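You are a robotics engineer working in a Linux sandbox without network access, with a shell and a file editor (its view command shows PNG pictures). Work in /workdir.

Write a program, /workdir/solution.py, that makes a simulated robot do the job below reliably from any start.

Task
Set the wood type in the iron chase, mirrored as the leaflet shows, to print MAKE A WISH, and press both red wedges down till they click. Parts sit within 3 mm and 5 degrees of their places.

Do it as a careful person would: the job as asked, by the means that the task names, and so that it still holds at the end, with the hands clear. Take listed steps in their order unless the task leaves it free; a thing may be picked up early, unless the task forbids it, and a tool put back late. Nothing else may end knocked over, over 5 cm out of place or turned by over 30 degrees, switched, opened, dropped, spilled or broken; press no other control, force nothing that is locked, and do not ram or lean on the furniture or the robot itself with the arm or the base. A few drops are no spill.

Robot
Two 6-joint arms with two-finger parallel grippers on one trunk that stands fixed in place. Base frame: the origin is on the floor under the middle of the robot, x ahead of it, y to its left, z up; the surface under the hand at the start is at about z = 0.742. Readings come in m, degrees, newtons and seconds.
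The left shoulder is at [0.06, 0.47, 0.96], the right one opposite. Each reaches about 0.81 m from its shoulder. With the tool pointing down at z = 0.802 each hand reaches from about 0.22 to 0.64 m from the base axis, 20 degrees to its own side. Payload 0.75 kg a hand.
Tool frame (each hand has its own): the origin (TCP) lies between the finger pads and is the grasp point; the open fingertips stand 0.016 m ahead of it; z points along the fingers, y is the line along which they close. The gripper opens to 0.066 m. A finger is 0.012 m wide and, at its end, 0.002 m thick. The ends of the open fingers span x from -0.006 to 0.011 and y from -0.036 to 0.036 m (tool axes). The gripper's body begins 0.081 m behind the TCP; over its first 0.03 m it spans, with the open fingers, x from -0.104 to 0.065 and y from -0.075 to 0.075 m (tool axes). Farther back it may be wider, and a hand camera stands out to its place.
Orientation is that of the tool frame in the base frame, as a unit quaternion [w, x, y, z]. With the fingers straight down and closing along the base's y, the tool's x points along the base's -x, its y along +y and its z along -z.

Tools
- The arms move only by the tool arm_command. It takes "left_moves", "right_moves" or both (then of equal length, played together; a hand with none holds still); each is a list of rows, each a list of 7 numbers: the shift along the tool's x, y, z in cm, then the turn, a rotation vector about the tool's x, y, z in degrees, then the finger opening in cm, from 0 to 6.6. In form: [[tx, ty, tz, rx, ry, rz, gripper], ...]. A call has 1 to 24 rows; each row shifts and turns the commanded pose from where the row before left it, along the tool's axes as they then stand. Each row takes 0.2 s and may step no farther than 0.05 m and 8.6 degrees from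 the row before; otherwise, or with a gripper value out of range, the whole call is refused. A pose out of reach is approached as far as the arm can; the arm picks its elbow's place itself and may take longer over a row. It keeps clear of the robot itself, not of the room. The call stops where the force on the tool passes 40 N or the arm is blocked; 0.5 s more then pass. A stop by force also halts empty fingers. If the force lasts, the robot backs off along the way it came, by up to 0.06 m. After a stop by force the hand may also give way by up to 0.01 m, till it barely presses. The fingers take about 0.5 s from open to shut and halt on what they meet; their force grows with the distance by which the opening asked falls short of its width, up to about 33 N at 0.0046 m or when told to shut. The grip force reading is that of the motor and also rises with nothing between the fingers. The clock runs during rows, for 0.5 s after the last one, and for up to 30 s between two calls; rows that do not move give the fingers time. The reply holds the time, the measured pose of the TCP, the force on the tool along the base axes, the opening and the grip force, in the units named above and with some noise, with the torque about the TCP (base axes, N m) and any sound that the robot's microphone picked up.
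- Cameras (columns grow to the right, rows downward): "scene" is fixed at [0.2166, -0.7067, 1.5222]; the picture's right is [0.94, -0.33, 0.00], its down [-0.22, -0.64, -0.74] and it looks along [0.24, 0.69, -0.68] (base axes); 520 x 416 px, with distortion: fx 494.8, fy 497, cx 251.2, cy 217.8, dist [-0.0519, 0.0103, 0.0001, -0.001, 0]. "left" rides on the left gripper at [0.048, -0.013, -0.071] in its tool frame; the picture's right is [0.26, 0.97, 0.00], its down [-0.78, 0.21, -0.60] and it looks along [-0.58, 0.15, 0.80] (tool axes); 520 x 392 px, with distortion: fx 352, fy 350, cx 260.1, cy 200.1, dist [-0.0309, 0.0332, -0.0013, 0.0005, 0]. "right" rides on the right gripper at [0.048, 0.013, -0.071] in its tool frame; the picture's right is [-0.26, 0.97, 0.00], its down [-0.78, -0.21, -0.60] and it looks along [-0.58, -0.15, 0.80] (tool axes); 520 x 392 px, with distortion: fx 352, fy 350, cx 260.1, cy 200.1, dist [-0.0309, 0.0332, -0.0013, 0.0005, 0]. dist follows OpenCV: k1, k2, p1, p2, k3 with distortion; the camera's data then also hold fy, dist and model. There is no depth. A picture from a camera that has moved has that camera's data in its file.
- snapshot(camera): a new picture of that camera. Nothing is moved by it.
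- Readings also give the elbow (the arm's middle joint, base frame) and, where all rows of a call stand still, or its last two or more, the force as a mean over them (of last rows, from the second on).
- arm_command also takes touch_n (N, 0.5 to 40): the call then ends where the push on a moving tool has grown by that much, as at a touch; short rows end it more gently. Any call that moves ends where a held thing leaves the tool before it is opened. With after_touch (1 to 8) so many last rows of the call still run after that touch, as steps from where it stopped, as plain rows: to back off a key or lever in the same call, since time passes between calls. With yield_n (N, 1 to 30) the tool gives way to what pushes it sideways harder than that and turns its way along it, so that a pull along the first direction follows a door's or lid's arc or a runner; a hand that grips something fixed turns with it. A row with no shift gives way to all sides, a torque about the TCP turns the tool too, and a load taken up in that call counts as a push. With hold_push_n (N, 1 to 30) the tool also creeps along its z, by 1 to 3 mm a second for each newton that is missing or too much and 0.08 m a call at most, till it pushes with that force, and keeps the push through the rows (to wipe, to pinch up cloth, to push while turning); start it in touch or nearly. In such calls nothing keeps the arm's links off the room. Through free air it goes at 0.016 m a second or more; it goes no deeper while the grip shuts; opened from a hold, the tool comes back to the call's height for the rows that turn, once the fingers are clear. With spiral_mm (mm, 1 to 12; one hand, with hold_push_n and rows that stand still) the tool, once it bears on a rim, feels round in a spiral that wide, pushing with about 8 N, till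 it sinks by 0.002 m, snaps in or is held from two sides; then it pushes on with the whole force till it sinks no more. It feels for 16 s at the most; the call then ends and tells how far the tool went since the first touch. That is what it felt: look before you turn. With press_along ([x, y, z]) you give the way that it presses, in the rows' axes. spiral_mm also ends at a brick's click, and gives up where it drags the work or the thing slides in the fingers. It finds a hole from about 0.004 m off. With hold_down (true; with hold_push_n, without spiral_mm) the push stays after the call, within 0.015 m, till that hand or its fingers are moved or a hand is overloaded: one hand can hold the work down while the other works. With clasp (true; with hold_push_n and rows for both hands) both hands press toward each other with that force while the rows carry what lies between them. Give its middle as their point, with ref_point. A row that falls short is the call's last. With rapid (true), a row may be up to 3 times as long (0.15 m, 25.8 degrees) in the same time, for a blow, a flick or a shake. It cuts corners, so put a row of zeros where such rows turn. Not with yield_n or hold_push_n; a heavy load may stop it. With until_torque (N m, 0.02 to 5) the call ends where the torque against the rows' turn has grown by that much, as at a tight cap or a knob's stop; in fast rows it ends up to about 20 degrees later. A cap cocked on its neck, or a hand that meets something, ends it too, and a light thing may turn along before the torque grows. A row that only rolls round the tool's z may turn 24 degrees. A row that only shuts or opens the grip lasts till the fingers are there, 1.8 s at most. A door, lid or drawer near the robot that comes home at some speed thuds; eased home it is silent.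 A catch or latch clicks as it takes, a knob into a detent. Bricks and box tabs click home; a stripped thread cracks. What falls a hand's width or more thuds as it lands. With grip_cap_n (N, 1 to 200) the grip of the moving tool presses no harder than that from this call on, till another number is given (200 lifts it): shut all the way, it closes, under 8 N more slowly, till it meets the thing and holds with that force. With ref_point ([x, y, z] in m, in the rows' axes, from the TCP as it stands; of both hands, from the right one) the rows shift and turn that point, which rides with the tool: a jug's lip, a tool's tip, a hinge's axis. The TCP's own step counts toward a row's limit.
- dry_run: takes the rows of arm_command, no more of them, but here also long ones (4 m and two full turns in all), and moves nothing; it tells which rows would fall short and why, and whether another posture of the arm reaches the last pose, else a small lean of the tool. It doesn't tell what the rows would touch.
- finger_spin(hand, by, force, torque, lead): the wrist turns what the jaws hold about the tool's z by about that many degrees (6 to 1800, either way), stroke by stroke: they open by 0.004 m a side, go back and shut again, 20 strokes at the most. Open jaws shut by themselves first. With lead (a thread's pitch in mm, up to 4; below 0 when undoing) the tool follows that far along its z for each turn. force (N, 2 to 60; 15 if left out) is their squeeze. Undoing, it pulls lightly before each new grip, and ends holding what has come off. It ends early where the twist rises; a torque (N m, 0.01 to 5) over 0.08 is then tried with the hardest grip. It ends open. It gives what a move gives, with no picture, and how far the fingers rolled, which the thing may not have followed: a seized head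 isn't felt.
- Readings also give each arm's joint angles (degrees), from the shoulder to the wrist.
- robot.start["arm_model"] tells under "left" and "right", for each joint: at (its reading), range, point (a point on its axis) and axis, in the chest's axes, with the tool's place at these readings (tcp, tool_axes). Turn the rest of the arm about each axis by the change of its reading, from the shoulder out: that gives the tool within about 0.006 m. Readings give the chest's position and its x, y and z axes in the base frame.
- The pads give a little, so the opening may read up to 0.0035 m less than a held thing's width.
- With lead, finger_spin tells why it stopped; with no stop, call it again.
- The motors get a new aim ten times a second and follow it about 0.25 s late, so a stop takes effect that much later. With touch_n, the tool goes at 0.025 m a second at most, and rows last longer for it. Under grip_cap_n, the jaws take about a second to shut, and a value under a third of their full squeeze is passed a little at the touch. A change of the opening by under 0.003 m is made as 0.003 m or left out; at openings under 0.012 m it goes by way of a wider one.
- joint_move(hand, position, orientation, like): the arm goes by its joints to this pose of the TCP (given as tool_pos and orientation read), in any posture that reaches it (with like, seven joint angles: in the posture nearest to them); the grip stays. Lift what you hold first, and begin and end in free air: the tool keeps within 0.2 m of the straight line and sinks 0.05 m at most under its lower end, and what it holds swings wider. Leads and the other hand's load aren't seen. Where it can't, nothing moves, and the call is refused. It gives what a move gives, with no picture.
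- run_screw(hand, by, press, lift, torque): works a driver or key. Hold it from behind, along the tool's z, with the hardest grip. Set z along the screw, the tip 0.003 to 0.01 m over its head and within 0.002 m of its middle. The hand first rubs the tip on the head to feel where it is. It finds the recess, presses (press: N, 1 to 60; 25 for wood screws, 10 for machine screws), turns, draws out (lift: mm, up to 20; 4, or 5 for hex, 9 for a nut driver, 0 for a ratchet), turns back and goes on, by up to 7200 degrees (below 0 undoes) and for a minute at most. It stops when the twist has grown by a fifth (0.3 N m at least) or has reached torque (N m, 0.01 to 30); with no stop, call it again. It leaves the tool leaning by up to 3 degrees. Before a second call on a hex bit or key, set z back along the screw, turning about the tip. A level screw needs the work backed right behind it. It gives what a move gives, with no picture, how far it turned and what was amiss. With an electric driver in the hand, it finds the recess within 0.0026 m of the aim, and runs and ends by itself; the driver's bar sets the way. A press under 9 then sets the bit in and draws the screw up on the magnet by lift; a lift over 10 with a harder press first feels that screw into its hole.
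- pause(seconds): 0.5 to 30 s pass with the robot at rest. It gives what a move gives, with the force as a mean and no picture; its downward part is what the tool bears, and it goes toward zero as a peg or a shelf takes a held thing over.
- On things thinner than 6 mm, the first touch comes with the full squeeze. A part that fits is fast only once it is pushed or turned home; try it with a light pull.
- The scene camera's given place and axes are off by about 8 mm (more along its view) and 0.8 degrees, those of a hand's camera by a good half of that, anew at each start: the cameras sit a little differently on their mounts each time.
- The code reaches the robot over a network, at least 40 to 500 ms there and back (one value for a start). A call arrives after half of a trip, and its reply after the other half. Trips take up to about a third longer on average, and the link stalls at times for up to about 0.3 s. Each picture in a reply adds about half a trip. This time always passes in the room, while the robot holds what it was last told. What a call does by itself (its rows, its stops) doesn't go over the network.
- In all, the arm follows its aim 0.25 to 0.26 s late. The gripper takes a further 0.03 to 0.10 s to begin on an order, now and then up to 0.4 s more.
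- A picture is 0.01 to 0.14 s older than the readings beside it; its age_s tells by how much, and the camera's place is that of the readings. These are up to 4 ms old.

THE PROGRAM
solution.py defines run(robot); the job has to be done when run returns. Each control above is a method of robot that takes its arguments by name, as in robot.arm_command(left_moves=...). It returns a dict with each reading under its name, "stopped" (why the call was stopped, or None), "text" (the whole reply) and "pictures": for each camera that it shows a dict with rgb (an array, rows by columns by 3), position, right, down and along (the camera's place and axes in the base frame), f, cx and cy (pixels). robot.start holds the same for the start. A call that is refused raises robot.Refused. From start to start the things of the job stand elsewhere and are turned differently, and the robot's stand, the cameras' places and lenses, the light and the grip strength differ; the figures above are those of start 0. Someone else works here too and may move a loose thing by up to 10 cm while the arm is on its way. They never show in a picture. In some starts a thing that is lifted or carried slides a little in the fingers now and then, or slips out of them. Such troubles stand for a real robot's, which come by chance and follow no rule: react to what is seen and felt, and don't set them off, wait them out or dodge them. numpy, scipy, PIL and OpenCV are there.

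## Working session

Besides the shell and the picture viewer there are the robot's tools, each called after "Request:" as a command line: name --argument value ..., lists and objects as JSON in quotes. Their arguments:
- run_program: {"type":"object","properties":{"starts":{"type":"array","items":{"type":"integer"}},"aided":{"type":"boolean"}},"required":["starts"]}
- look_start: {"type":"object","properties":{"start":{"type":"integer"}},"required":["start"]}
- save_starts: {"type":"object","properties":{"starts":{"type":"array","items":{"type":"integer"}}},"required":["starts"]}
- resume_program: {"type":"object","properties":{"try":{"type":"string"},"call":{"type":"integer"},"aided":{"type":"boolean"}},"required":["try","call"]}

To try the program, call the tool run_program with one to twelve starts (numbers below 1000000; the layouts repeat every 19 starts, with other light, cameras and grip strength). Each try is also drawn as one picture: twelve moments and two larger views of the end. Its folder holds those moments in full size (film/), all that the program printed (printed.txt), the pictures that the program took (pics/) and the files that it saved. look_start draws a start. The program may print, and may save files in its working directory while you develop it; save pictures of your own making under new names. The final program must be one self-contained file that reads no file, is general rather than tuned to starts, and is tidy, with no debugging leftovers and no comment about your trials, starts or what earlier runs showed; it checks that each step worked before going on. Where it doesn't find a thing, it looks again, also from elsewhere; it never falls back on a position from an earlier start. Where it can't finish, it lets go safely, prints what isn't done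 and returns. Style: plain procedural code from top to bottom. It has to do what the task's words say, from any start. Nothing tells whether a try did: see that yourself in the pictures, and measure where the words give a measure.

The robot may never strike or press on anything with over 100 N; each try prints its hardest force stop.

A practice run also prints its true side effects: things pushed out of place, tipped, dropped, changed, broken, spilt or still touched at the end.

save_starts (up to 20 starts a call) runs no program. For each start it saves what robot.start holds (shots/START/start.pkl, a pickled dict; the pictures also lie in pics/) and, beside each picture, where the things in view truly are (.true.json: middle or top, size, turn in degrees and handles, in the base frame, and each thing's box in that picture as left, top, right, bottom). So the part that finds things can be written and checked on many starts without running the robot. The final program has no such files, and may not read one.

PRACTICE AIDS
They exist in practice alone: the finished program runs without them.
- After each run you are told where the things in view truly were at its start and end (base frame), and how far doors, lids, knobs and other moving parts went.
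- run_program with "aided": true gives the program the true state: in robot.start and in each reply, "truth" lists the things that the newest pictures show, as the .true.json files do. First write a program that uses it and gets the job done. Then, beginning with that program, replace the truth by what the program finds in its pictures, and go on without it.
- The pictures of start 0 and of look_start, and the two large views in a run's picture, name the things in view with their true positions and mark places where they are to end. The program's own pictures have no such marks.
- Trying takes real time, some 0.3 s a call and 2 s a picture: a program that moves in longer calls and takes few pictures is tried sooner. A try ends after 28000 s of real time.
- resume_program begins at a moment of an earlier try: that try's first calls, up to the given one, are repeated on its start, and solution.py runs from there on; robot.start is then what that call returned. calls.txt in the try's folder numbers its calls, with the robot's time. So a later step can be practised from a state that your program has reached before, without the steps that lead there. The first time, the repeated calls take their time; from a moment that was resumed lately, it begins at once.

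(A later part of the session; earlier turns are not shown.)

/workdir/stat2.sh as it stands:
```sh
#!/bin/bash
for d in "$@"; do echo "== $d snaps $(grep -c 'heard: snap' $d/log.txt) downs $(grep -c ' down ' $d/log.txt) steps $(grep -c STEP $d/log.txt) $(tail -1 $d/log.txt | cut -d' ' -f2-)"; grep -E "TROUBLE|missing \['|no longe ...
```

```bash
cd /workdir; cat src/60_planning.py src/70_looking.py
```

```text
# ---------------------------------------------------------------- room to move

CELL = 2 * MM
MAP_CORNER, MAP_CELLS = np.array([-0.1, -0.9]), (550, 900)
CLUTTER = MAT + 0.068                       # assumed height of whatever lies beyond the work place
CRUISE = MAT + 0.027                        # longer ways allow for a part that has been moved unseen
STAND = np.array([(x, y, 0.843) for x in (-0.1, 0.18) for y in (-0.6, 0.6)])      # the plate under the arms
TIP = np.array([2.5 * MM, 0, FINGERTIP])    # the middle between the fingertips, in the tool's axes


def height_map(scene, without=None):
    """How high things stand, seen from above, each with a small border."""
    heights = np.full(MAP_CELLS, CLUTTER, np.float32)

    def paint(points, height):
        hull = cv2.convexHull(np.round((points[:, :2] - MAP_CORNER)[:, ::-1] / CELL * 16).astype(np.int32))
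        cv2.fillConvexPoly(heights, hull, float(height), shift=4)

    work = np.r_[corners('chase', scene['chase']), corners('tray', scene['tray'])]
    paint(np.array([(x, y) for x in (MAP_CORNER[0], work[:, 0].max() + 0.04)
                    for y in (work[:, 1].min() - 0.08, work[:, 1].max() + 0.08)]), MAT)
    for part in scene['loose']:
        paint(corners(part['kind'], part['pose'], 0.035), MAT)
    for arm in scene['arms'].values():
        paint(apply(arm['base'], STAND), STAND[0, 2])
    for kind in ('chase', 'tray'):
        paint(corners(kind, scene[kind], MM), MAT + SIZES[kind][2])
    paint(corners('tray', scene['tray'], -9 * MM), MAT + TRAY_FLOOR)
    for middle in ROWS:
        floor = np.array([(x, y, 0) for x in (-1, 1) for y in (-1, 1)]) * (CHANNEL / 2 - 3 * MM) + [0, middle, 0]
        paint(apply(scene['chase'], floor), MAT + SIZES['chase'][2] - CHANNEL[2])
    parts = [(corners(part['kind'], part['pose'], 1.5 * MM), part) for part in scene['loose'] + scene['set']]
    for points, part in sorted(parts, key=lambda pair: pair[0][:, 2].max()):
        if part is not without:
            paint(points, points[:, 2].max())
    return heights


def height_at(heights, points):
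    cells = np.round((points[..., :2] - MAP_CORNER) / CELL).astype(int)
    return heights[np.clip(cells[..., 0], 0, MAP_CELLS[0] - 1), np.clip(cells[..., 1], 0, MAP_CELLS[1] - 1)]


def room_under(heights, poses, opening):
    """How far the hand could still sink from these poses; its body counts 7 mm early."""
    depths = np.array([0, 5, 10, 16, 24, 34, 45, 56]) * MM
    fingers = np.concatenate([finger_points(opening, sign, depths) for sign in (-1, 1)])
    outline = (-0.104, -0.115), (-0.104, -0.081), (0.034, -0.038), (0.05, -0.06), (0.065, -0.081), (0.065, -0.115)
    body = np.array([(x, y, z) for x, z in outline
                     for y in np.linspace(-1, 1, 11) * (0.075 if z < -0.08 else opening / 2 + 0.03)])
    points = apply(poses, np.r_[fingers, body])
    spare = points[..., 2] - height_at(heights, points)
    return np.minimum(spare[..., :len(fingers)].min(-1), spare[..., len(fingers):].min(-1) - 7 * MM)


def height_for(heights, poses, opening, load):
    """How much higher these poses must be to clear everything, with the load's points (tool axes)."""
    spare = room_under(heights, poses, opening).min()
    if load is not None:
        points = apply(poses, load)
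        spare = min(spare, (points[..., 2] - height_at(heights, points)).min())
    return 12 * MM - spare


def travel(scene, arm, goal):
    """Goes up, across and down to the goal, as low as is safe."""
    heights = cv2.dilate(height_map(scene), np.ones((9, 9)))
    start, load = tool(arm), None
    if arm['load']:
        ticks = np.stack(np.meshgrid(*[(-0.5, 0, 0.5)] * 3), -1).reshape(-1, 3)
        load = apply(arm['load']['pose'], ticks * SIZES[arm['load']['kind']])
    if np.linalg.norm(goal[:2, 3] - start[:2, 3]) > 0.05:
        heights = np.maximum(heights, CRUISE)
    ends = np.array([lifted(pose, max(0, height_for(heights, pose, arm['opening'], load))) for pose in (start, goal)])
    for _ in range(4):
        path = np.array([tool_at(arm, q) for q in joint_path(arm, ends, 0.012)])
        across = path[np.argmin(np.linalg.norm(path[:, :3, 3] - ends[0, :3, 3], axis=1)):]
        lack = height_for(heights, across, arm['opening'], load)
        if lack < 4 * MM:
            break
        ends[:, 2, 3] = np.maximum(ends[:, 2, 3], ends[:, 2, 3].min() + lack + 3 * MM)
    if ends[0, 2, 3] - start[2, 3] > 3 * MM:
        move(arm, ends[0], pace=0.02, still=0)
    move(arm, ends[1], pace=0.04 if load is None else 0.03)
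    if ends[1, 2, 3] > goal[2, 3]:
        move(arm, goal, pace=0.015)


# ---------------------------------------------------------------- choosing grasps

NEVER = 1e3
HANDOVER = np.array([0.32, 0.02])           # where both hands reach best


def slot_pose(scene, slot):
    return scene['chase'] @ SLOTS[slot][1]


def grasp_at(point, yaw, pitch):
    """The tool's pose in a part's axes, with the fingertips on both sides of the point."""
    return hand_pose(point, yaw, pitch) @ shift(*-TIP)


def setting_grasps(kind):
    """Grasps near the top that leave the fingers clear of the rim and of the last block."""
    width, _, height = SIZES[kind]
    point = (0, 0, height / 2 - 9 * MM) if kind == 'wedge' else (min(0, width / 2 - 9 * MM), 0, height / 2 - 8.5 * MM)
    return np.array([grasp_at(point, yaw, lean * sign) for yaw, sign in ((180, 1), (0, -1))
                     for lean in range(0, 36, 5)])


MOVING_GRASPS = np.array([rest @ grasp_at((0, 0, 0), yaw, pitch) for rest, yaws in
                          ((UPRIGHT, (0, 90, 180, 270)), (turn('x', 90), (0, 180)))
                          for yaw in yaws for pitch in range(-180, 180, 10)])


def gripped_width(kind, grasp):
    return np.abs(grasp[..., :3, 1]) @ SIZES[kind]


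def grasp_costs(arm, heights, kind, places, grasps, plays):
    """What each grasp costs at each place (NEVER where it cannot be), and how wide to open for it."""
    poses = places[:, None] @ grasps
    widths = np.broadcast_to(gripped_width(kind, grasps), poses.shape[:2])
    costs, openings = np.full(widths.shape, NEVER), widths + plays[0]
    lean = np.degrees(np.arccos(np.clip(-poses[..., 2, 2], -1, 1)))
    usable = (lean < 53) & (np.abs(poses[..., 2, 1]) < 0.6)
    spare = np.zeros(widths.shape)
    spare[usable] = np.minimum(margin(arm, poses[usable]), margin(arm, lifted(poses[usable], 0.04)) + 3)
    awkward = (lean / 50) ** 2 + np.clip(-poses[..., 2, 0], 0, 1) + 3 * np.abs(poses[..., 2, 1])
    for width in np.unique(widths.round(3)):
        for rank, play in enumerate(plays):
            chosen = (spare > 0) & (np.abs(widths - width) < 0.6 * MM) & (costs == NEVER)
            chosen[chosen] = room_under(heights, poses[chosen], width + play) > 1.5 * MM
            costs[chosen] = rank * 0.6 + awkward[chosen] + 4 / (spare[chosen] + 2)
            openings[chosen] = width + play
    for failed in arm['avoid']:
        costs += 2 * ((np.linalg.norm(poses[..., :3, 3] - failed[:3, 3], axis=-1) < 0.07)
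                      & (np.einsum('...ij,ij', poses[..., :3, :3], failed[:3, :3]) > 2.85))
    return costs, openings


def free_spots(scene, heights, near):
    """Level places with room around them where a part can change hands, the nearest first."""
    x, y = np.meshgrid(np.arange(-0.17, 0.06, 0.02), np.arange(-0.44, 0.02, 0.02))
    spots = np.c_[x.ravel(), y.ravel(), np.zeros(x.size)] + scene['chase'][:3, 3]
    spots[:, 2] = ground_under(scene, spots)
    around = np.array([(x, y, 0) for x in np.arange(-6, 7) for y in np.arange(-6, 7) if np.hypot(x, y) < 6.5]) * 6 * MM
    steps = np.abs(height_at(heights, spots[:, None] + around) - spots[:, 2:])
    spots = spots[steps.max(1) < MM]
    chosen = []
    for spot in spots[np.argsort(np.linalg.norm(spots[:, :2] - near, axis=1))]:
        if all(np.linalg.norm(spot - other) > 0.045 for other in chosen):
            chosen.append(spot)
    return chosen[:10]


def resting_places(scene, heights, kind, rests, near):
    return np.array([shift(*spot + UP * half_height(kind, rest)) @ turn('z', yaw) @ rest
                     for spot in free_spots(scene, heights, near)
                     for rest in rests for yaw in range(0, 360, 30)]).reshape(-1, 4, 4)


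def as_gripped(pose, higher, skew):
    """Where the fingers are aimed: higher than a part that is hemmed in, or askew, so that they turn it."""
    return nudge(pose, [0, 0, higher, 0, 0, np.radians(skew)])


def plan(scene, part, slot, higher, skew):
    """The first move on the cheapest way of a part to its slot."""
    kind, left, heights = part['kind'], scene['arms']['left'], height_map(scene, without=part)
    start = as_gripped(part['pose'], higher, skew)
    plays = np.array([14, 8]) * MM + abs(skew) * 0.35 * MM
    upright = start[2, 2] > 0.9 or (kind == 'spacer' and start[2, 2] < -0.9)
    places = np.r_[start[None], resting_places(scene, heights, kind, RESTS[:1] if upright else RESTS, HANDOVER)]
    direct = setting_grasps(kind)
    at_slot = grasp_costs(left, np.where(heights < CLUTTER - MM, MAT, heights), kind, slot[None], direct, plays)[0][0]
    direct = np.concatenate([twin @ direct for twin in twins(kind)])
    setting, set_openings = grasp_costs(left, heights, kind, places, direct, plays)
    setting += np.tile(at_slot, len(twins(kind))) + distances(places, slot)[:, None]
    arms = list(scene['arms'].values())
    moving, openings = (np.concatenate(x, 1) for x in
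                        zip(*(grasp_costs(arm, heights, kind, places, MOVING_GRASPS, plays) for arm in arms)))
    unsteady = 0.5 * (np.abs(places[:, 2, 2]) < 0.9) + distances(places, start)
    remaining = setting.min(1)
    for _ in range(3):
        onward = moving[1:] + (remaining + unsteady)[1:, None]
        via = moving + onward.min(0, initial=NEVER) + 2
        remaining = np.minimum(remaining, via.min(1))
    step = {'part': part, 'cost': remaining[0], 'slack': (higher, skew), 'final': setting[0].min() <= via[0].min()}
    if step['final'] or remaining[0] >= NEVER:
        k = np.argmin(setting[0])
        return dict(step, arm=left, grasp=direct[k], opening=set_openings[0, k], twin=twins(kind)[k // len(at_slot)])
    k = np.argmin(via[0])
    return dict(step, arm=arms[k // len(MOVING_GRASPS)], grasp=MOVING_GRASPS[k % len(MOVING_GRASPS)],
                opening=openings[0, k], to=places[1 + np.argmin(onward[:, k])])


def best_step(scene, kind, slot):
    """The next move that brings a part of this kind nearer to the slot, or None."""
    parts = [part for part in scene['loose'] if part['kind'] == kind]
    for higher, skews in ((0, [0]), (0, [-20, 20]), (3 * MM, [0]), (0, [-35, 35]), (3 * MM, [-20, 20])):
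        steps = [plan(scene, part, slot, higher, skew) for part in parts for skew in skews]
        steps = [step for step in steps if step['cost'] < NEVER]
        if steps:
            return min(steps, key=lambda step: step['cost'])
    return None


def distances(places, pose):
    return 2 * np.linalg.norm(places[:, :2, 3] - pose[:2, 3], axis=1)


# ---------------------------------------------------------------- looking around

PARKED = {'left': (0.30, 0.40, 0.95), 'right': (0.30, -0.40, 0.95)}
# Position, yaw, pitch and roll of views that cover each arm's side and turn all of its joints.
TOURS = {
    'left': [((0.42, 0.13, 0.97), 20, 35, 5), ((0.32, 0.02, 0.99), 10, 25, 10), ((0.46, 0.03, 0.96), 50, 40, 10),
             ((0.38, 0.02, 0.97), 90, 25, -15), ((0.53, 0.07, 0.98), 120, 40, 5), ((0.55, 0.29, 0.87), 120, -10, 5),
             ((0.42, 0.34, 0.97), 40, 40, 15), ((0.55, 0.17, 0.94), -10, -10, 5), ((0.42, 0.31, 0.98), -170, 40, 0),
             ((0.47, 0.0, 0.94), 170, 35, 10), ((0.32, 0.15, 0.9), -90, 30, 0)],
    'right': [((0.32, -0.02, 0.91), -30, 40, -5), ((0.52, -0.06, 0.91), -90, 25, 0),
              ((0.31, -0.15, 0.92), -90, 35, 15), ((0.35, -0.27, 0.97), -20, 30, 5),
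              ((0.46, -0.32, 0.99), -30, 30, -10), ((0.51, -0.14, 0.92), 30, -10, -5),
              ((0.37, -0.18, 0.88), 90, -10, 5), ((0.27, -0.08, 0.93), 120, 35, -5),
              ((0.35, -0.11, 0.96), 140, 35, -10), ((0.42, -0.04, 0.95), 160, 40, 10),
              ((0.52, -0.03, 0.94), -160, 35, 5), ((0.3, -0.36, 0.99), 100, 25, 0), ((0.4, -0.36, 0.98), 30, 25, 0)]}
WORK_MIDDLE, WORK_REACH = np.array([0.43, -0.02]), np.array([0.24, 0.46])
SIGHT_LINE = np.array([-0.35, 0, 0.937])    # a line of sight that the fingers leave free, in the tool's axes


def as_read(arm, pose):
    """The true pose at which the readings show this one."""
    return tool_at(arm, backward(arm, pose))


def go(scene, arm, goal):
    if 'tray' in scene:
        travel(scene, arm, goal)
    else:
        move(arm, goal)


def park(scene, arm):
    goal = as_read(arm, hand_pose(PARKED[arm['side']], 0))
    if apart(tool(arm), goal)[0] > 0.02:
        go(scene, arm, goal)


def take_turn(scene, arm):
    """One arm works at a time; the other waits aside."""
    for other in scene['arms'].values():
        if other is not arm:
            park(scene, other)


def tour(scene, arm):
    """Pictures of the arm's whole side; on the first tour they also calibrate it."""
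    take_turn(scene, arm)
    set_opening(arm, OPEN)
    views = []
    for stop in TOURS[arm['side']]:
        go(scene, arm, as_read(arm, hand_pose(*stop)))
        views.append(look(arm))
        seen = 'tray' not in scene and pose_on_grid(views[-1])
        if seen:
            arm['sightings'].append((arm['q'], seen[0], np.linalg.inv(np.linalg.cholesky(seen[1]))))
            calibrate(arm)
    if len(arm['sightings']) < 4:
        raise Trouble("the mat's grid is not to be seen")
    return views


def locate(views, kind):
    found = candidates({}, views, [(kind, UPRIGHT, 0)], WORK_MIDDLE - WORK_REACH - 0.1, WORK_MIDDLE + WORK_REACH + 0.1, 2)
    note(kind, [round(c['support'], 2) for c in found])
    if not found or found[0]['support'] < 0.28:
        raise Trouble(f'the {kind} is not to be seen')
    return found[0]['pose']


def survey(scene):
    """Calibrates both arms in one frame, then finds the chase, the tray and the parts."""
    left, right = scene['arms']['left'], scene['arms']['right']
    left_views = tour(scene, left)
    right['base'] = shift(*np.r_[change(forward(left, left['q']), tool(left))[:2], 0])
    right_views = tour(scene, right)
    for view in left_views + right_views:
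        place_view(scene['arms'][view['side']], view)
    tray = locate(right_views, 'tray')
    squares = [shift(x * GRID, y * GRID, 0) for x in (0, -1, 1) for y in (0, -1, 1)]
    note('squares', [round(support(left_views, 'tray', fit(left_views, 'tray', s @ tray, on_ground(0.3, 0.1)))[0], 2) for s in squares])
    square = max(squares, key=lambda square: support(left_views, 'tray', square @ tray)[0])
    right['base'] = square @ right['base']
    for view in right_views:
        place_view(right, view)
    scene['chase'], scene['tray'] = locate(left_views, 'chase'), square @ tray
    recognise(scene, left_views + right_views, WORK_MIDDLE, WORK_REACH)


def look_at(scene, place, headings, distance, slant):
    """Pictures of a place, looking as nearly along each heading and as far from plumb as an arm can."""
    heights = cv2.dilate(height_map(scene), np.ones((9, 9)))
    choices = []
    for arm in scene['arms'].values():
        options = [(yaw, lean) for yaw in range(0, 360, 15) for lean in range(slant - 20, slant + 11, 10)]
        poses = np.array([hand_pose(place, yaw, 20 - lean) for yaw, lean in options])
        poses = poses @ shift(*-(arm['mount'][:3, 3] + SIGHT_LINE * distance))
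        usable = (margin(arm, poses) > 3) & (room_under(heights, poses, OPEN) > 12 * MM)
        off = np.abs((np.array(options)[:, :1] - headings + 180) % 360 - 180) + np.abs(np.array(options)[:, 1:] - slant)
        costs = np.where(usable[:, None], off, NEVER)
        choices.append((costs.min(0).sum(), arm, poses[np.unique(costs.argmin(0))]))
    cost, arm, poses = min(choices, key=lambda choice: choice[0])
    if cost >= NEVER:
        return []
    take_turn(scene, arm)
    set_opening(arm, OPEN)
    views = []
    for pose in sorted(poses, key=lambda pose: joints_for(arm, pose)[5]):
        travel(scene, arm, pose)
        views.append(look(arm))
    return views


def missing_kinds(scene):
    wanted, known = kinds_to_set(scene), [part['kind'] for part in scene['loose']]
    return [kind for kind in dict.fromkeys(wanted) if known.count(kind) < wanted.count(kind)]


def recognise_all(scene, views, place, reach):
    """Recognises the parts, and looks for those that are then missing in every way that they can lie."""
    recognise(scene, views, place, reach)
    note('missing', missing_kinds(scene))
    shapes = [(kind, rest, perch) for kind in missing_kinds(scene) for rest in RESTS for perch in PERCHES]
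    if shapes:
        recognise(scene, views, place, reach, shapes)


def move_chase(scene, pose):
    for part in scene['set']:
        part['pose'] = pose @ inverse(scene['chase']) @ part['pose']
    scene['chase'] = pose


def follow_chase(scene, views):
    """The chase lies loose, so its place is renewed from each picture that shows enough. False if it has gone."""
    pose, score, coverage = best_fit(views, tuple(range(len(scene['set']))), [scene['chase']], on_ground(1.5, 0.5))
    note('    chase', round(score * max(1, 0.6 / max(coverage, 0.01)), 2), round(coverage, 2), change(scene['chase'], pose)[[0, 1, 5]] * [1000, 1000, 57.3])
    if coverage < 0.1:
        return True
    if score * max(1, 0.6 / coverage) < 0.33:
        return False
    move_chase(scene, pose)
    return True


def look_at_chase(scene):
    """Pictures of the chase from three sides, with its place renewed."""
    views = look_at(scene, scene['chase'][:3, 3], (0, 90, 270), 0.25, 25)
    if not follow_chase(scene, views):
        move_chase(scene, locate(views, 'chase'))
    return views


def seen_in_slot(scene, views, slot, least):
    """How far a part lies from its slot (along the row, across and upward), or None if it is not seen there."""
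    kind, pose = SLOTS[slot][0], slot_pose(scene, slot)
    freedom = np.kron(np.eye(2), pose[:3, :3]) * np.r_[np.array([3, 0.5, 2]) * MM, np.radians([0.5, 2, 1])]
    guesses = [pose @ shift(x * MM, 0, z * MM) for z in (0, 5, 10) for x in (0, -4)]
    seen, score, _ = best_fit(views, 'wedge top' if kind == 'wedge' else kind, guesses, freedom)
    note('  in slot', kind, round(score, 2), change(np.eye(4), inverse(pose) @ seen) * np.repeat([1000, 57.3], 3))
    keep('slot', (kind, seen))
    return (inverse(pose) @ seen)[:3, 3] if score > least and apart(pose, seen)[1] < 6 else None


def search_near(scene, place):
    """Renews the parts around a place. By the chase, the last block counts as loose again if it is found astray."""
    doubted = None
    if inside('chase', scene['chase'], place[None], 0.04)[0]:
        views, last = look_at_chase(scene), len(scene['set']) - 1
        if last in TYPE_SLOTS and seen_in_slot(scene, views, last, 0.3) is None:
            doubted = scene['set'][last]
    views = look_at(scene, place, (0, 90, 180, 270), 0.26, 25)
    if doubted:
        scene['set'].pop()
    recognise_all(scene, views, place, 0.14)
    if doubted and doubted['kind'] in missing_kinds(scene):
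        scene['set'].append(doubted)


def search_everywhere(scene):
    views = tour(scene, scene['arms']['right']) + tour(scene, scene['arms']['left'])
    if not follow_chase(scene, views_of(views, scene['chase'][:3, 3])):
        move_chase(scene, locate(views, 'chase'))
    scene['tray'], scene['loose'] = locate(views, 'tray'), []
    recognise_all(scene, views, WORK_MIDDLE, WORK_REACH)


def check_taper(scene, wedge):
    """Looks at a wedge from both ends to tell which way it tapers."""
    along = np.degrees(np.arctan2(wedge['pose'][1, 1], wedge['pose'][0, 1]))
    views = look_at(scene, wedge['pose'][:3, 3], (along, along + 180), 0.17, 45)
    fits = [best_fit(views, 'wedge', [wedge['pose'] @ flip], on_ground(2, 4, 0.5))
            for flip in (np.eye(4), turn('y', 180))]
    note('taper', [round(f[1], 2) for f in fits])
    pose, score, _ = max(fits, key=lambda entry: entry[1])
    if score > CONVINCING:
        wedge['pose'] = pose
    wedge['checked'] = True
```

```bash
cd /workdir; cat src/80_handling.py src/90_main.py; cat dev.py fault.py
```

```text
# ---------------------------------------------------------------- picking up and putting down

def holding(arm):
    load = arm['load']
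    return load is not None and -4.5 * MM < arm['width'] - gripped_width(load['kind'], inverse(load['pose'])) < 3 * MM


def rise(arm, height):
    """Goes straight up, as far as that is within reach."""
    while height > 0.02 and margin(arm, lifted(tool(arm), height)) < -4:
        height -= 0.005
    move(arm, lifted(tool(arm), height), pace=0.012)


def grip(arm, kind, pose, grasp):
    """Shuts the fingers on a part at this pose; they centre it and turn it as the grasp has it."""
    set_opening(arm, 0)
    held = inverse(grasp)
    held[[0, 2], 3] = (inverse(tool(arm)) @ pose)[[0, 2], 3]
    arm['load'] = {'kind': kind, 'pose': held}
    note('  width', arm['width'] * 1000, gripped_width(kind, grasp) * 1000)
    if not holding(arm):
        raise Trouble('the fingers did not close on the part')


def pick(scene, step):
    """Looks at the part from close by and grips it. False if it is not as it was thought to be."""
    arm, part = step['arm'], step['part']
    before = part['pose']

    def grasp():
        return as_gripped(part['pose'], *step['slack']) @ step['grasp']

    take_turn(scene, arm)
    set_opening(arm, step['opening'] + 10 * MM)
    viewpoint = lifted(grasp() @ shift(0, 0, -0.04), 0.012)
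    travel(scene, arm, lifted(viewpoint, max(0, -room_under(height_map(scene), viewpoint, arm['opening']))))
    recognise(scene, [look(arm)], before[:3, 3], 0.065)
    if not any(other is part for other in scene['loose']):
        if part['kind'] in missing_kinds(scene):
            search_near(scene, before[:3, 3])
        return False
    goal = grasp()
    if margin(arm, goal) < -2 or room_under(height_map(scene, without=part), goal, step['opening']) < 0:
        note('no longer clear')
        return False
    tips = apply(goal, TIP[None])[0, 2]
    hover = lifted(goal, corners(part['kind'], part['pose'])[:, 2].max() + 9 * MM - tips)
    arm['opening'] = step['opening']
    move(arm, hover, pace=0.015)
    settle(arm, hover, np.array([1.5, 1.5, 3]) * MM)
    move(arm, goal, pace=0.007, learn=0)
    note('  at grasp', change(goal, tool(arm))[:3] * 1000)
    if tool(arm)[2, 3] - goal[2, 3] > 5.5 * MM:
        raise Trouble('the fingers met something on their way down')
    settle(arm, goal, np.array([3, 3, 2.5]) * MM, tries=1)
    scene['loose'] = [other for other in scene['loose'] if other is not part]
    grip(arm, part['kind'], part['pose'], step['grasp'])
    return True


def check_load(arm):
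    """Sees how far the part has slid in the fingers. Returns what the picture shows around it."""
    if not holding(arm):
        raise Trouble('the part has left the fingers')
    view, kind = look(arm), arm['load']['kind']
    freedom = np.r_[np.array([0.5 if kind in WIDTHS else 0.15, 0.5, 1]) * MM, np.radians([0.5, 0.5 * (kind in GLYPHS), 1])]
    for sideways, least in (([0], 0.4), ([-4, 4, -8, 8], 0.6)):
        guesses = [view['tool'] @ shift(x * MM, 0, z * MM) @ arm['load']['pose']
                   for x in sideways for z in (0, 3, 6, 9, -3, -7)]
        pose, score, _ = best_fit([view], kind, guesses, np.kron(np.eye(2), view['tool'][:3, :3]) * freedom)
        note('  load' if score > least else '  load unclear', round(score, 2), 0, change(arm['load']['pose'], inverse(view['tool']) @ pose) * np.repeat([1000, 57.3], 3))
        if score > least:
            arm['load']['pose'] = inverse(view['tool']) @ pose
            keep('held', (kind, pose))
            break
    return past(view, kind, view['tool'] @ arm['load']['pose'])


def tool_for(arm, place):
    """The tool's pose that brings its load to a place."""
    goal = place @ inverse(arm['load']['pose'])
    if margin(arm, goal) < -4:
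        raise Trouble('the place is out of reach with the part held like this')
    return goal


def release(arm, play):
    """Opens a little and rises. Returns the part, at the pose where it was let go."""
    part = {'kind': arm['load']['kind'], 'pose': tool(arm) @ arm['load']['pose']}
    arm['load'] = None
    set_opening(arm, arm['width'] + play)
    rise(arm, 0.035)
    return part


def put_down(scene, arm, place):
    travel(scene, arm, tool_for(arm, lifted(place, 0.014)))
    check_load(arm)
    goal = tool_for(arm, place)
    lowest = room_under(height_map(scene), goal, arm['width'] + 10 * MM)
    move(arm, lifted(goal, 0.008), lifted(goal, np.clip(1.5 * MM - lowest, -2.5 * MM, 5 * MM)), pace=0.005, learn=0)
    note('  put', change(goal, tool(arm))[:3] * 1000, lowest * 1000)
    if tool(arm)[2, 3] - goal[2, 3] > 8 * MM:
        raise Trouble('something lies where the part was to be put down')
    part = release(arm, 11 * MM)
    part['pose'] = shift(*part['pose'][:2, 3] - place[:2, 3], 0) @ place
    scene['loose'].append(part)


def lay_aside(scene, arm):
    """Puts the load on a free spot nearby, but not here, lying as it best can."""
    heights, kind = height_map(scene), arm['load']['kind']
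    for higher in (0, 5 * MM, 10 * MM):
        places = lifted(resting_places(scene, heights, kind, RESTS, tool(arm)[:2, 3]), higher)
        costs = grasp_costs(arm, heights, kind, places, inverse(arm['load']['pose'])[None], (10 * MM,))[0][:, 0]
        away = distances(places, tool(arm))
        costs += away + (places[:, 2, 2] < 0.9) + 3 * (away < 0.12)
        if costs.min(initial=NEVER) < NEVER:
            return put_down(scene, arm, places[np.argmin(costs)])
    raise Trouble('there is no free spot for the part')


def free_hand(scene, arm):
    """Lays a load aside, or lets go of whatever the fingers touch, and rises."""
    if holding(arm):
        lay_aside(scene, arm)
    else:
        arm['load'] = None
        set_opening(arm, max(arm['width'] + 6 * MM, arm['opening']))
        rise(arm, 0.04)


def recover(scene):
    """After a trouble: frees the hands and looks what has become of things."""
    for arm in scene['arms'].values():
        place = tool(arm)[:3, 3]
        if arm['load'] or place[2] < MAT + 0.07:
            scene['loose'] = [part for part in scene['loose'] if np.linalg.norm(part['pose'][:3, 3] - place) > 0.04]
            free_hand(scene, arm)
            search_near(scene, np.r_[place[:2], MAT + 0.015])


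# ---------------------------------------------------------------- setting the type

def insert(scene, arm, slot):
    """Lowers the load into the channel a little short of its slot, slides it home and lets go."""
    kind, rim, veer = arm['load']['kind'], MAT + SIZES['chase'][2], 0.0
    gap = scene['gaps'][row_of(slot)]
    short = 0.4 * MM + gap / 2 if kind == 'wedge' else 4 * MM + gap
    travel(scene, arm, tool_for(arm, slot_pose(scene, slot) @ shift(-short, 0, 0.036)))
    for aside in np.array([0, 0, -1, 1, -2, 2, 0]) * MM:
        if not follow_chase(scene, [check_load(arm)]):
            raise Trouble('the chase is not where it was')
        along, across = scene['chase'][:3, :2].T
        entry = tool_for(arm, slot_pose(scene, slot) @ shift(-short, aside - veer, 0))
        tips = apply(entry, np.r_[finger_points(arm['width'], -1, [0]), finger_points(arm['width'], 1, [0])])
        drop = max(MM if kind == 'wedge' else 2.5 * MM, rim + 1.5 * MM - tips[:, 2].min())
        if drop > 8 * MM:
            raise Trouble('the part sits too deep between the fingers')
        hover, low = lifted(entry, CHANNEL[2] + 3.5 * MM), lifted(entry, drop)
        move(arm, hover, pace=0.008)
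        settle(arm, hover, np.array([0.8, 2, 2.5]) * MM)
        move(arm, low, pace=0.004, learn=0)
        miss = change(low, tool(arm))[:3]
        note('  down', miss * 1000, 'spare', round(drop * 1000, 1), arm['push'], 'aside', round((aside - veer) * 1000, 1))
        if miss[2] < 3 * MM:
            break
        veer = np.clip(across @ miss, -2 * MM, 2 * MM)
        short += 0.5 * MM * (kind != 'wedge')
        move(arm, lifted(hover, 0.012), pace=0.008, learn=0)
    else:
        raise Trouble('the part does not go into the channel')
    if kind != 'wedge':
        slide = along * (short + 3 * MM) + across * (across @ miss) + UP * max(0, miss[2])
        move(arm, shift(*slide) @ low, pace=0.003, learn=0)
        note('  slid', change(low, tool(arm))[:3] * 1000)
    release(arm, 9 * MM)


def grip_in_slot(scene, arm, slot, grasp, offset):
    """Takes up a part that sits badly in its slot; the closing fingers straighten it."""
    kind, pose = SLOTS[slot][0], slot_pose(scene, slot) @ shift(offset[0], 0, offset[2])
    goal = lifted(pose @ grasp, 2 * MM)
    set_opening(arm, gripped_width(kind, grasp) + 22 * MM)
    move(arm, lifted(goal, 0.025), goal, pace=0.007, learn=0)
    grip(arm, kind, pose, grasp)


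def accept(scene, slot, offset, gap):
    """Counts a part as set if it stands low enough and leaves no more than this gap, which the next one closes."""
    kind = SLOTS[slot][0]
    if -gap < offset[0] < 4 * MM and abs(offset[1]) < 3 * MM and offset[2] < (7 if kind == 'wedge' else 3.5) * MM:
        scene['gaps'][row_of(slot)] = max(0, -offset[0])
        scene['set'].append({'kind': kind, 'pose': slot_pose(scene, slot)})
        scene['loose'] = [part for part in scene['loose'] if not overlap(part, scene['set'][-1])]
    return len(scene['set']) > slot


def set_part(scene, step, slot):
    """Sets the held part in its slot, and again if it is not then seen to sit there."""
    arm, offset = step['arm'], None
    arm['load']['pose'] = arm['load']['pose'] @ step['twin']
    for attempt, gap in enumerate(np.array([2.5, 3.5, 5]) * MM):
        if attempt:
            grip_in_slot(scene, arm, slot, inverse(step['twin']) @ step['grasp'], MM * UP if offset is None else offset)
        insert(scene, arm, slot)
        views = [look(arm)]
        follow_chase(scene, views)
        offset = seen_in_slot(scene, views, slot, CONVINCING)
        if offset is not None and accept(scene, slot, offset, gap):
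            return
    raise Trouble('the part does not sit in its slot')


def found_in_slot(scene, slot):
    """Whether a part that counts as loose already stands in the slot."""
    kind = SLOTS[slot][0]
    places = [inverse(slot_pose(scene, slot)) @ part['pose'] @ twin
              for part in scene['loose'] if part['kind'] == kind for twin in twins(kind)]
    return any(apart(np.eye(4), place)[1] < 5 and accept(scene, slot, place[:3, 3], 5 * MM) for place in places)


def fill_up_to(scene, last):
    """Brings a part of the right kind to each empty slot up to this one, in as many moves as that takes."""
    searches, troubled = 0, False
    for _ in range(24):
        try:
            if troubled:
                recover(scene)
                troubled = False
            slot = len(scene['set'])
            if slot > last:
                return
            if found_in_slot(scene, slot):
                continue
            kind = SLOTS[slot][0]
            for part in scene['loose']:
                if kind == part['kind'] == 'wedge' and not part.get('checked'):
                    check_taper(scene, part)
            step = best_step(scene, kind, slot_pose(scene, slot))
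            if step is None:
                searches += 1
                if searches > 2:
                    break
                search_everywhere(scene)
                continue
            note('STEP', kind, step['arm']['side'], 'final' * int(step['final']), round(step['cost'], 1), step['slack'], step['part']['pose'][:3, 3] * 1000, '->', step.get('to', np.eye(4))[:3, 3] * 1000)
            if not pick(scene, step):
                continue
            if step['final']:
                set_part(scene, step, slot)
            else:
                put_down(scene, step['arm'], step['to'])
        except Trouble as trouble:
            note('TROUBLE', trouble)
            troubled = True
    if len(scene['set']) <= last:
        raise Trouble(f'the part "{kinds_to_set(scene)[0]}" could not be set')


def press(scene, slot, force):
    """Presses on the top of a part in its slot with the closed fingertips."""
    arm, kind = scene['arms']['left'], SLOTS[slot][0]
    top = slot_pose(scene, slot)[:3, 3] + UP * (SIZES[kind][2] / 2 + RELIEF * (kind in GLYPHS) + MM)
    poses = np.array([hand_pose(top, heading(scene['chase']) + yaw, pitch) @ shift(*-TIP)
                      for pitch in (0, 5, -5, 10, -10, 20, -20) for yaw in (0, 180)])
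    goal = min(poses[np.flatnonzero(margin(arm, poses) > 3)[:2]], default=poses[0],
               key=lambda pose: apart(pose, tool(arm))[1])
    take_turn(scene, arm)
    arm['opening'] = 4 * MM
    travel(scene, arm, lifted(goal, 9 * MM))
    settle(arm, lifted(goal, 9 * MM), np.array([2, 1.2, 3]) * MM)
    move(arm, goal, pace=0.004, learn=0)
    bear_down(arm, force)
    rise(arm, 0.035)


def lock(scene, slot, clicks):
    """Presses a wedge down until the count of clicks has grown."""
    arm = scene['arms']['left']
    for _ in range(4):
        if arm['clicks'] > clicks:
            break
        try:
            press(scene, slot, 32)
        except Trouble as trouble:
            note('TROUBLE', trouble)
            rise(arm, 0.035)
        if arm['clicks'] == clicks:
            look_at_chase(scene)
    return arm['clicks'] > clicks


def inspect(scene):
    """Looks over all that is set and presses down what stands high. Returns the slots that are not right."""
    for attempt in range(3):
        views = look_at_chase(scene)
        offsets = {slot: seen_in_slot(scene, views, slot, 0.2) for slot in range(len(scene['set']))}
        high = [slot for slot, offset in offsets.items() if offset is not None and offset[2] > 2.8 * MM]
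        if not high or attempt == 2:
            return [slot for slot, offset in offsets.items() if offset is None or np.abs(offset).max() > 3 * MM]
        for slot in high:
            press(scene, slot, 14)


def withdraw(scene):
    """Lays down what is still held and takes the hands clear."""
    for arm in scene['arms'].values():
        for _ in range(3):
            try:
                if arm['load'] or tool(arm)[2, 3] < MAT + 0.05:
                    free_hand(scene, arm)
                park(scene, arm)
                break
            except Trouble as trouble:
                print('While withdrawing:', trouble)


def run(robot):
    scene = {'arms': {side: make_arm(robot, side) for side in ('left', 'right')},
             'loose': [], 'set': [], 'gaps': dict.fromkeys(ROWS, 0.0)}
    keep('scene', scene)
    try:
        survey(scene)
        note([(p['kind'], round(p['support'], 2)) for p in scene['loose']])
        for slot in TYPE_SLOTS:
            fill_up_to(scene, slot)
        inspect(scene)
        for slot in WEDGE_SLOTS:
            clicks = scene['arms']['left']['clicks']
            fill_up_to(scene, slot)
            if not lock(scene, slot, clicks):
                print('Not done: a wedge has not clicked')
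        for slot in inspect(scene):
            print(f'Not sure: the part "{SLOTS[slot][0]}" is not seen to sit in its place')
    except Trouble as trouble:
        print(f'Not done: {trouble}; still to be set:', ', '.join(kinds_to_set(scene)) or 'nothing')
    withdraw(scene)

# ---- development recorder
import pickle as _pickle, time as _time, traceback as _tb, copy as _copy
np.set_printoptions(precision=1,suppress=True,linewidth=170,legacy='1.25')
REC={'calls':[],'notes':[]}
_log=open('log.txt','w');_S={}
def note(*a):
    print(f"[{len(REC['calls'])}]",*a,file=_log,flush=True)
def _snap():
    sc=_S['scene'];return _copy.deepcopy({**sc,'arms':{s:{k:v for k,v in a.items() if k not in('robot','sightings')} for s,a in sc['arms'].items()}})
def keep(tag,x):
    if tag=='scene': _S['scene']=x;return
    REC['notes'].append((len(REC['calls']),tag,x))
    if tag=='view' and 'scene' in _S: REC['notes'].append((len(REC['calls']),'scene',_snap()))
def _strip(r):
    r=dict(r)
    if 'pictures' in r: r['pictures']={c:{k:v for k,v in p.items() if k!='rgb'} for c,p in r['pictures'].items()}
    return r
class _Rec:
    def __init__(s,r): s._r=r;s.start=r.start;s.Refused=r.Refused;REC['start']=_strip(r.start)
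    def __getattr__(s,n):
        def f(**k):
            try: r=getattr(s._r,n)(**k)
            except s._r.Refused as e:
                note('REFUSED',n,e);raise
            REC['calls'].append((n,k,_strip(r)))
            ex=[l for l in r['text'].split('\n') if not l.startswith(('left_','right_','t:','chest','left joints','right joints','taken'))]
            ex=[l for l in ex if not l.startswith('stops so far')]
            if r['stopped'] or ex: note('   >>',n,r['stopped'],ex)
            return r
        return f
_run=run
def run(robot):
    t=_time.time();c=_time.process_time()
    try: _run(_Rec(robot))
    except Exception:
        note(_tb.format_exc());raise
    finally:
        note('real',round(_time.time()-t),'cpu',round(_time.process_time()-c))
        if 'scene' in _S: REC['notes'].append((len(REC['calls']),'scene',_snap()))
        _pickle.dump(REC,open('rec.pkl','wb'))

# ---- development only: imitates a slip by opening the fingers during a carry
_play=play;_F={'n':0}
def play(arm,rows):
    if 'rng' not in _F: _F['rng']=np.random.default_rng(7+int(abs(arm['robot'].start['left_tool_pos'][0]*1e4+arm['robot'].start['right_tool_pos'][1]*1e6)))
    moving=sum(np.abs(r).sum()>0 for r in rows)
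    if arm['load'] and arm['opening']==0 and moving>=2 and _F['n']<4 and arm['aim'] is not None:
        k=int(_F['rng'].integers(1,moving));w=min(arm['width']+0.012,0.066)
        z=np.interp(min(k+2,moving),[0,moving],[tool(arm)[2,3],arm['aim'][2,3]-0.008])
        if z>MAT+0.057 and _F['rng'].random()<0.06:
            _F['n']+=1
            note('TROUBLE INJECTED',arm['load']['kind'],tool(arm)[:3,3]*1000)
            moves=[[*map(float,r),0.0 if i<k else w*100] for i,r in enumerate(rows[:k+2])][:24]
            command(arm,'arm_command',**{arm['side']+'_moves':moves})
            command(arm,'arm_command',**{arm['side']+'_moves':[[0]*7]*3})
            arm['aim']=None
            raise Trouble('slip')
    _play(arm,rows)
```

```bash
cd /workdir; N=30 W=120 ./stat2.sh runs/015_start*; tail -70 runs/015_start12/log.txt | cut -c1-150
```

```text
== runs/015_start12 snaps 0 downs 4 steps 8 real 634 cpu 195
[100] TROUBLE INJECTED A [439.5  48.  806.3]
[122] missing ['A']
[187] TROUBLE INJECTED K [489.9 218.  786. ]
[209] missing ['K']
[262] missing ['K']
[314] missing ['K']
== runs/015_start13 snaps 2 downs 18 steps 31 real 895 cpu 67
[125] TROUBLE INJECTED K [341.   -5.9 770.9]
[162] TROUBLE INJECTED E [ 499.1 -229.   768.1]
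[254] TROUBLE INJECTED A [337.5  30.3 770. ]
[384] TROUBLE INJECTED S [554.8  73.8 775.2]
[529]    >> arm_command None ["right hand out of reach, approached as far as the arm can: row 1 (row 1: the arm would me
[529] TROUBLE the right arm stopped: out of reach
[544]    >> arm_command None ["right hand out of reach, approached as far as the arm can: row 5 (row 5: the arm would me
[544] TROUBLE the right arm stopped: out of reach
== runs/015_start30 snaps 2 downs 15 steps 33 real 997 cpu 109
[76] TROUBLE INJECTED M [288.8  71.3 770.6]
[133] TROUBLE INJECTED K [394.3 -43.9 775.7]
[172] TROUBLE INJECTED K [429.4  93.9 780.2]
[193] TROUBLE INJECTED K [431.6  89.1 807.2]
[216] missing ['K']
[257] missing ['K']
== runs/015_start7 snaps 2 downs 16 steps 30 real 912 cpu 59
[180] no longer clear
[186] TROUBLE INJECTED spacer [ 350.7 -180.4  778.9]
[441] TROUBLE INJECTED ! [288.3  12.4 808.3]
[569]    >> arm_command None ["left hand out of reach, approached as far as the arm can: row 2 (row 2: the arm would mee
[569] TROUBLE the left arm stopped: out of reach
== runs/015_start8 snaps 2 downs 20 steps 26 real 777 cpu 57
[195] TROUBLE INJECTED A [389.7  26.3 778.9]
[235] TROUBLE INJECTED star [ 457.6 -179.2  768.3]
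[253] no longer clear
[420] TROUBLE INJECTED wedge [ 377.3 -111.5  776.4]
== runs/015_start9 snaps 2 downs 16 steps 27 real 851 cpu 59
[112] TROUBLE INJECTED K [ 278.5 -156.4  767.6]
[255] TROUBLE the part sits too deep between the fingers
[526] TROUBLE INJECTED wedge [ 388.4 -261.2  766.1]
[142]   at grasp [ 0.3 -0.6 -0.6]
[142]     settle [-0.3  0.6  0.6] [-0.1 -0.   0.1]
[143]   width 33.0 34.0
[146]   load 0.7 0 [ 0.4  0.1 -0.2  0.1 -0.   0.1]
[146]     chase 0.68 0.47 [-0.3  0.1  0.5]
[147]     settle [-0.4  0.2 -0.9] [ 0.1 -0.3  0.1]
[148]   down [ 0.8 -0.   8. ] spare 2.5 15.4 aside 0.0
[150]   load 0.71 0 [ 0.1 -0.  -0.2  0.   0.1  0. ]
[150]     chase 0.69 0.43 [ 0.1  0.  -0. ]
[151]     settle [-0.1 -0.1  0.2] [ 0.2 -0.   0.2]
[152]   down [ 0.6  1.6 -0.2] spare 2.5 4.3 aside -0.8
[153]   slid [ 1.1 -5.4 -0.7]
[156]     chase 0.62 0.58 [ 0.3 -0.3 -0.4]
[156]   in slot A 0.82 [-0.2  0.3  0.4 -0.1 -0.3 -0.2]
[156] STEP K right  3.9 (0, 0) [ 327.1 -270.8  752.4] -> [290.1  39.9 752.5]
[160]     again wedge 0.62 0.92 [ 0.2 -0.1 -0.4]
[160]     again K 0.75 1.0 [-0.2  0.   0.1]
[161]     settle [ 1.5  0.  -0.7] [0.2 0.2 0.3]
[162]     settle [ 0.3 -0.4 -0.1] [0.  0.1 0.1]
[163]   at grasp [0.2 0.1 0.7]
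[163]     settle [-0.2 -0.1 -0.7] [0.2 0.2 0.1]
[164]   width 24.8 26.00000000000001
[169]   load 0.61 0 [-0.1 -0.  -0.1  0.   0.   0.1]
[170]   put [-0.6  0.2  0.2] 9.91301934673816
[172] STEP K left final 0.8 (0, 0) [289.4  40.2 752.5] -> [0. 0. 0.]
[177]     again spacer 0.86 1.0 [-0.   0.4 -0. ]
[177]     again K 0.82 1.0 [-0.1  0.3  0.3]
[178]     settle [-0.4  0.6 -1.3] [-0.1  0.  -0.2]
[179]   at grasp [ 0.1 -0.3  1.6]
[179]     settle [-0.1  0.3 -1.6] [-0.2 -0.  -0.1]
[180]   width 33.0 34.0
[184]   load 0.64 0 [ 0.   0.2 -0.4  0.  -0.1  0.2]
[184]     chase 0.69 0.31 [-0.3  0.2  0.4]
[185]     settle [ 1.5 -0.8  1.5] [-0.2 -0.2 -0.1]
[186]     settle [-0.7 -0.8  0.4] [ 0.  0. -0.]
[187]   down [1.4 0.1 8.3] spare 2.5 17.2 aside 0.0
[187] TROUBLE INJECTED K [489.9 218.  786. ]
[189] TROUBLE slip
[199]     chase 0.58 2.28 [0. 0. 0.]
[199]   in slot A 0.72 [ 0.3  0.4 -0.   0.2 -0.4 -0.6]
[209] missing ['K']
[262]     chase 0.49 4.55 [0. 0. 0.]
[262] tray [0.67, 0.18]
[262] missing ['K']
[262]     again spacer 0.79 8.3 [-0.  0. -0.]
[262]     again I 0.77 5.95 [-0.  0.  0.]
[262]     again star 0.76 7.17 [0. 0. 0.]
[262]     again S 0.75 8.2 [-0.  0. -0.]
[262]     again ! 0.74 9.09 [0. 0. 0.]
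[262]     again A 0.71 8.05 [ 0. -0. -0.]
[262]     again wedge 0.71 7.41 [0. 0. 0.]
[262]     again W 0.7 8.96 [0. 0. 0.]
[262]     again E 0.7 9.79 [ 0. -0.  0.]
[262]     again H 0.69 7.1 [0. 0. 0.]
[262]     again wedge 0.65 11.92 [-0.  0.  0.]
[314]     chase 0.5 4.6 [ 0.3 -0.2 -0.4]
[314] tray [0.65, 0.2]
[314] missing ['K']
[314]     again spacer 0.81 8.15 [ 0. -0. -0.]
[314]     again I 0.78 6.04 [0. 0. 0.]
[314]     again star 0.75 7.23 [0. 0. 0.]
[314]     again S 0.74 8.18 [ 0.  0. -0.]
[314]     again ! 0.73 9.18 [0. 0. 0.]
[314]     again wedge 0.71 7.3 [-0.  0.  0.]
[314]     again A 0.71 7.97 [-0. -0. -0.]
[314]     again W 0.7 8.86 [-0.  0.  0.]
[314]     again E 0.69 9.77 [ 0. -0.  0.]
[314]     again H 0.68 7.27 [0. 0. 0.]
[314]     again wedge 0.67 11.93 [-0.  0.  0.]
[315] real 634 cpu 195
```

```bash
cd /workdir; cat t22.py t23.py t15.py; ls runs/015_start12 runs/015_start12/film
```

```text
# offline replay of the search after a drop: python t22.py RUN n0 n1 kind
from t13 import *
import copy
run,n0,n1,kind=sys.argv[1],int(sys.argv[2]),int(sys.argv[3]),sys.argv[4]
A=frames(run);off=offset(A);F=[ld(v) for v in A if n0<=v['n']<=n1];sc=copy.deepcopy(F[-1]['scene'])
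T=[t for v in F for t in v['truth'] if kind_of(t['name'])==kind];c0=sc['arms']['left']['q']
t=min(T,key=lambda t:np.linalg.norm(np.array(t['centre'])-off-np.mean([v['tool'][:3,3] for v in F],0)));c=np.array(t['centre'])-off;print(c,t['yaw'],t['tilt'],t['foot_top_z'])
for perches in ((0,),(0.008,0.016,0.025)):
    t0=time.time()
    C=candidates(sc,F,[(kind,r,p) for r in RESTS for p in perches],c[:2]-0.14,c[:2]+0.14,4)
    print(perches,round(time.time()-t0),'s')
    C=[x for x in C if not any(overlap(x,o) for o in sc['set'])]
    for x in C[:3]+[x for x in C[3:] if np.linalg.norm(x['pose'][:3,3]-c)<0.008][:3]: print('  ',round(x['support'],2),((x['pose'][:3,3]-c)*1000).round(1),x['pose'][2,:3].round(2))
best=[x for x in C if np.linalg.norm(x['pose'][:3,3]-c)<0.008][:1] or C[:1]
mont([crop(v,kind,best[0]['pose'],100,3) for v in F],'v/a.png',4)
# python t23.py RUN kind n...   crops with the believed pose of that kind
from t13 import *
run,kind=sys.argv[1:3];ns=[int(x) for x in sys.argv[3:]]
A=frames(run);off=offset(A);ims=[];L=[]
for i,v in enumerate(A):
    if v['n'] in ns:
        ld(v);P=[p for w in A[i:i+8] for p in w['scene']['loose'] if p['kind']==kind]
        T=[t for t in v['truth'] if kind_of(t['name'])==kind]
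        if T: print(v['n'],T[0]['centre'],T[0]['yaw'],T[0]['tilt'],T[0]['foot_top_z'],end=' ')
        if P:
            print(((P[0]['pose'][:3,3]+off)*1000).round(),P[0]['pose'][2,:3].round(2),np.round(support([v],kind,P[0]['pose']),2),round(plainness([v],kind,P[0]['pose']),2));ims.append(crop(v,kind,P[0]['pose'],150,2));L.append(v['n'])
mont(ims,'v/a.png',4,labels=L)
from off import *
import sys
R=load(sys.argv[1])
for n in range(int(sys.argv[2]),int(sys.argv[3])+1):
    name,k,r=R['calls'][n-1]
    s='right' if 'right_moves' in k or k.get('hand')=='right' else 'left'
    if name!='snapshot':
        rows=np.array(k.get(s+'_moves',[[0]*7]))
        print(n,name[:5],len(rows),rows[:,:6].sum(0).round(2),np.array(r[s+'_tool_pos'])*1000,r[s+'_force'],r[s+'_gripper_width'],r['t'])
    else:
      for t in r.get('truth') or []:
        if any(x in t['name'] for x in sys.argv[4:]): print(n,{k:v for k,v in t.items() if k not in('box','size')})
runs/015_start12:
calls.txt
film
film.png
log.txt
pics
printed.txt
rec.pkl
solution.py

runs/015_start12/film:
00_0s.png
01_27s.png
02_53s.png
03_78s.png
04_125s.png
05_159s.png
06_212s.png
07_265s.png
08_327s.png
09_422s.png
10_532s.png
11_640s.png
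```

```bash
cd /workdir; python3 t15.py runs/015_start12 187 200 'K' | cut -c1-220; python3 t22.py runs/015_start12 199 209 K
```

```text
Traceback (most recent call last):
  File "/workdir/t15.py", line 3, in <module>
    R=load(sys.argv[1])
  File "/workdir/off.py", line 17, in load
    R=pickle.load(open(f'/workdir/runs/{run}/rec.pkl','rb'))
                  ~~~~^^^^^^^^^^^^^^^^^^^^^^^^^^^^^^^^^^^^^
FileNotFoundError: [Errno 2] No such file or directory: '/workdir/runs/runs/015_start12/rec.pkl'
Traceback (most recent call last):
  File "/workdir/t22.py", line 5, in <module>
    A=frames(run);off=offset(A);F=[ld(v) for v in A if n0<=v['n']<=n1];sc=copy.deepcopy(F[-1]['scene'])
  File "/workdir/off.py", line 81, in frames
    R=load(run);out=[];N=R['notes']
  File "/workdir/off.py", line 17, in load
    R=pickle.load(open(f'/workdir/runs/{run}/rec.pkl','rb'))
                  ~~~~^^^^^^^^^^^^^^^^^^^^^^^^^^^^^^^^^^^^^
FileNotFoundError: [Errno 2] No such file or directory: '/workdir/runs/runs/015_start12/rec.pkl'
```

View /workdir/v/a.png

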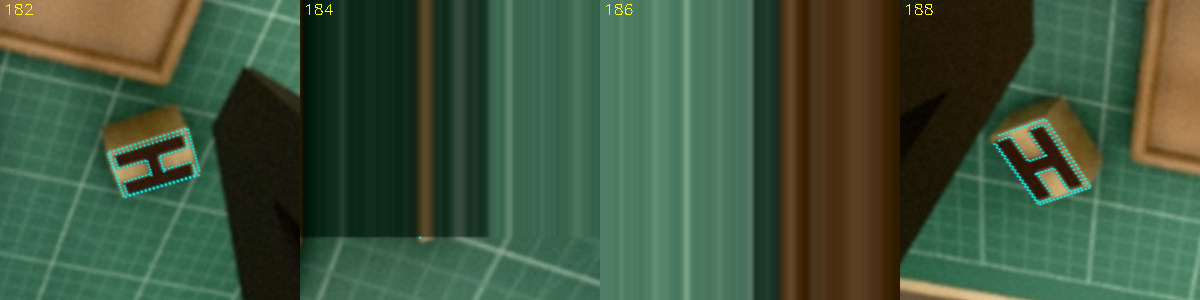

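```bash
cd /workdir; python3 t15.py 015_start12 187 200 'K' | cut -c1-220; python3 t22.py 015_start12 199 209 K
```

```text
187 arm_c 6 [-0.35  0.83  3.   -1.75 -1.24 -0.12] [504.  235.  786.6] [-6.0, 3.2, 17.2] 0.033 360.7
188 arm_c 5 [ 0.43 -0.61 -4.22  1.72  0.89  0.21] [504.4 234.1 802.9] [2.9, -1.3, -6.4] 0.0449 362.4
189 arm_c 3 [0 0 0 0 0 0] [504.  234.1 805.6] [-0.3, 1.6, -5.7] 0.0 363.8
190 arm_c 2 [0. 0. 0. 0. 0. 0.] [505.2 233.8 806.3] [1.7, -1.1, -5.1] 0.0061 365.1
191 joint 1 [0 0 0 0 0 0] [505.5 233.6 806.5] [-1.5, 1.4, -1.3] 0.0061 365.9
192 arm_c 6 [ 0.33 -0.31 -4.89  0.84  0.57  0.15] [505.4 233.1 844.7] [1.6, -2.2, -6.7] 0.0061 367.8
193 arm_c 2 [0. 0. 0. 0. 0. 0.] [505.9 233.4 845.4] [4.5, -2.8, -6.1] 0.066 369.3
194 arm_c 5 [ 5.05  4.86 -6.59 -0.4  -5.04  1.06] [461.2 180.  913.9] [-1.2, 0.4, -5.3] 0.066 371.1
196 arm_c 14 [-2.46  7.11  0.78  5.39  0.11 89.57] [417.  249.5 910.9] [10.4, -7.1, -0.3] 0.066 374.8
198 arm_c 14 [-2.51  6.85  0.46  5.14  0.37 90.05] [487.9 291.  912.2] [-7.8, 2.7, -1.1] 0.066 378.5
200 arm_c 2 [0. 0. 0. 0. 0. 0.] [488.  290.9 912.3] [-7.0, 2.6, -0.9] 0.066 379.8
[0.49 0.22 0.76] -90.0 20 [0.746, 0.779]
(0,) 1 s
   0.38 [-2.2 -0.5 -3.9] [0. 0. 1.]
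   0.12 [-1.   3.4 -4.1] [-1.  0.  0.]
   0.11 [-1.   3.4 -4.1] [1. 0. 0.]
   0.11 [-1.   3.4 -4.1] [-1.  0.  0.]
   0.09 [-1.   3.4 -4.1] [1. 0. 0.]
(0.008, 0.016, 0.025) 11 s
   0.63 [ 0.6 -0.4 -1.2] [0.01 0.34 0.94]
   0.62 [ 0.6 -0.3 -1.2] [0.01 0.35 0.94]
   0.62 [ 0.6 -0.4 -1.2] [0.01 0.35 0.94]
   0.62 [ 0.6 -0.4 -1.2] [0.01 0.35 0.94]
   0.62 [ 0.6 -0.4 -1.2] [0.01 0.35 0.94]
   0.62 [ 0.6 -0.4 -1.2] [0.01 0.35 0.94]
```

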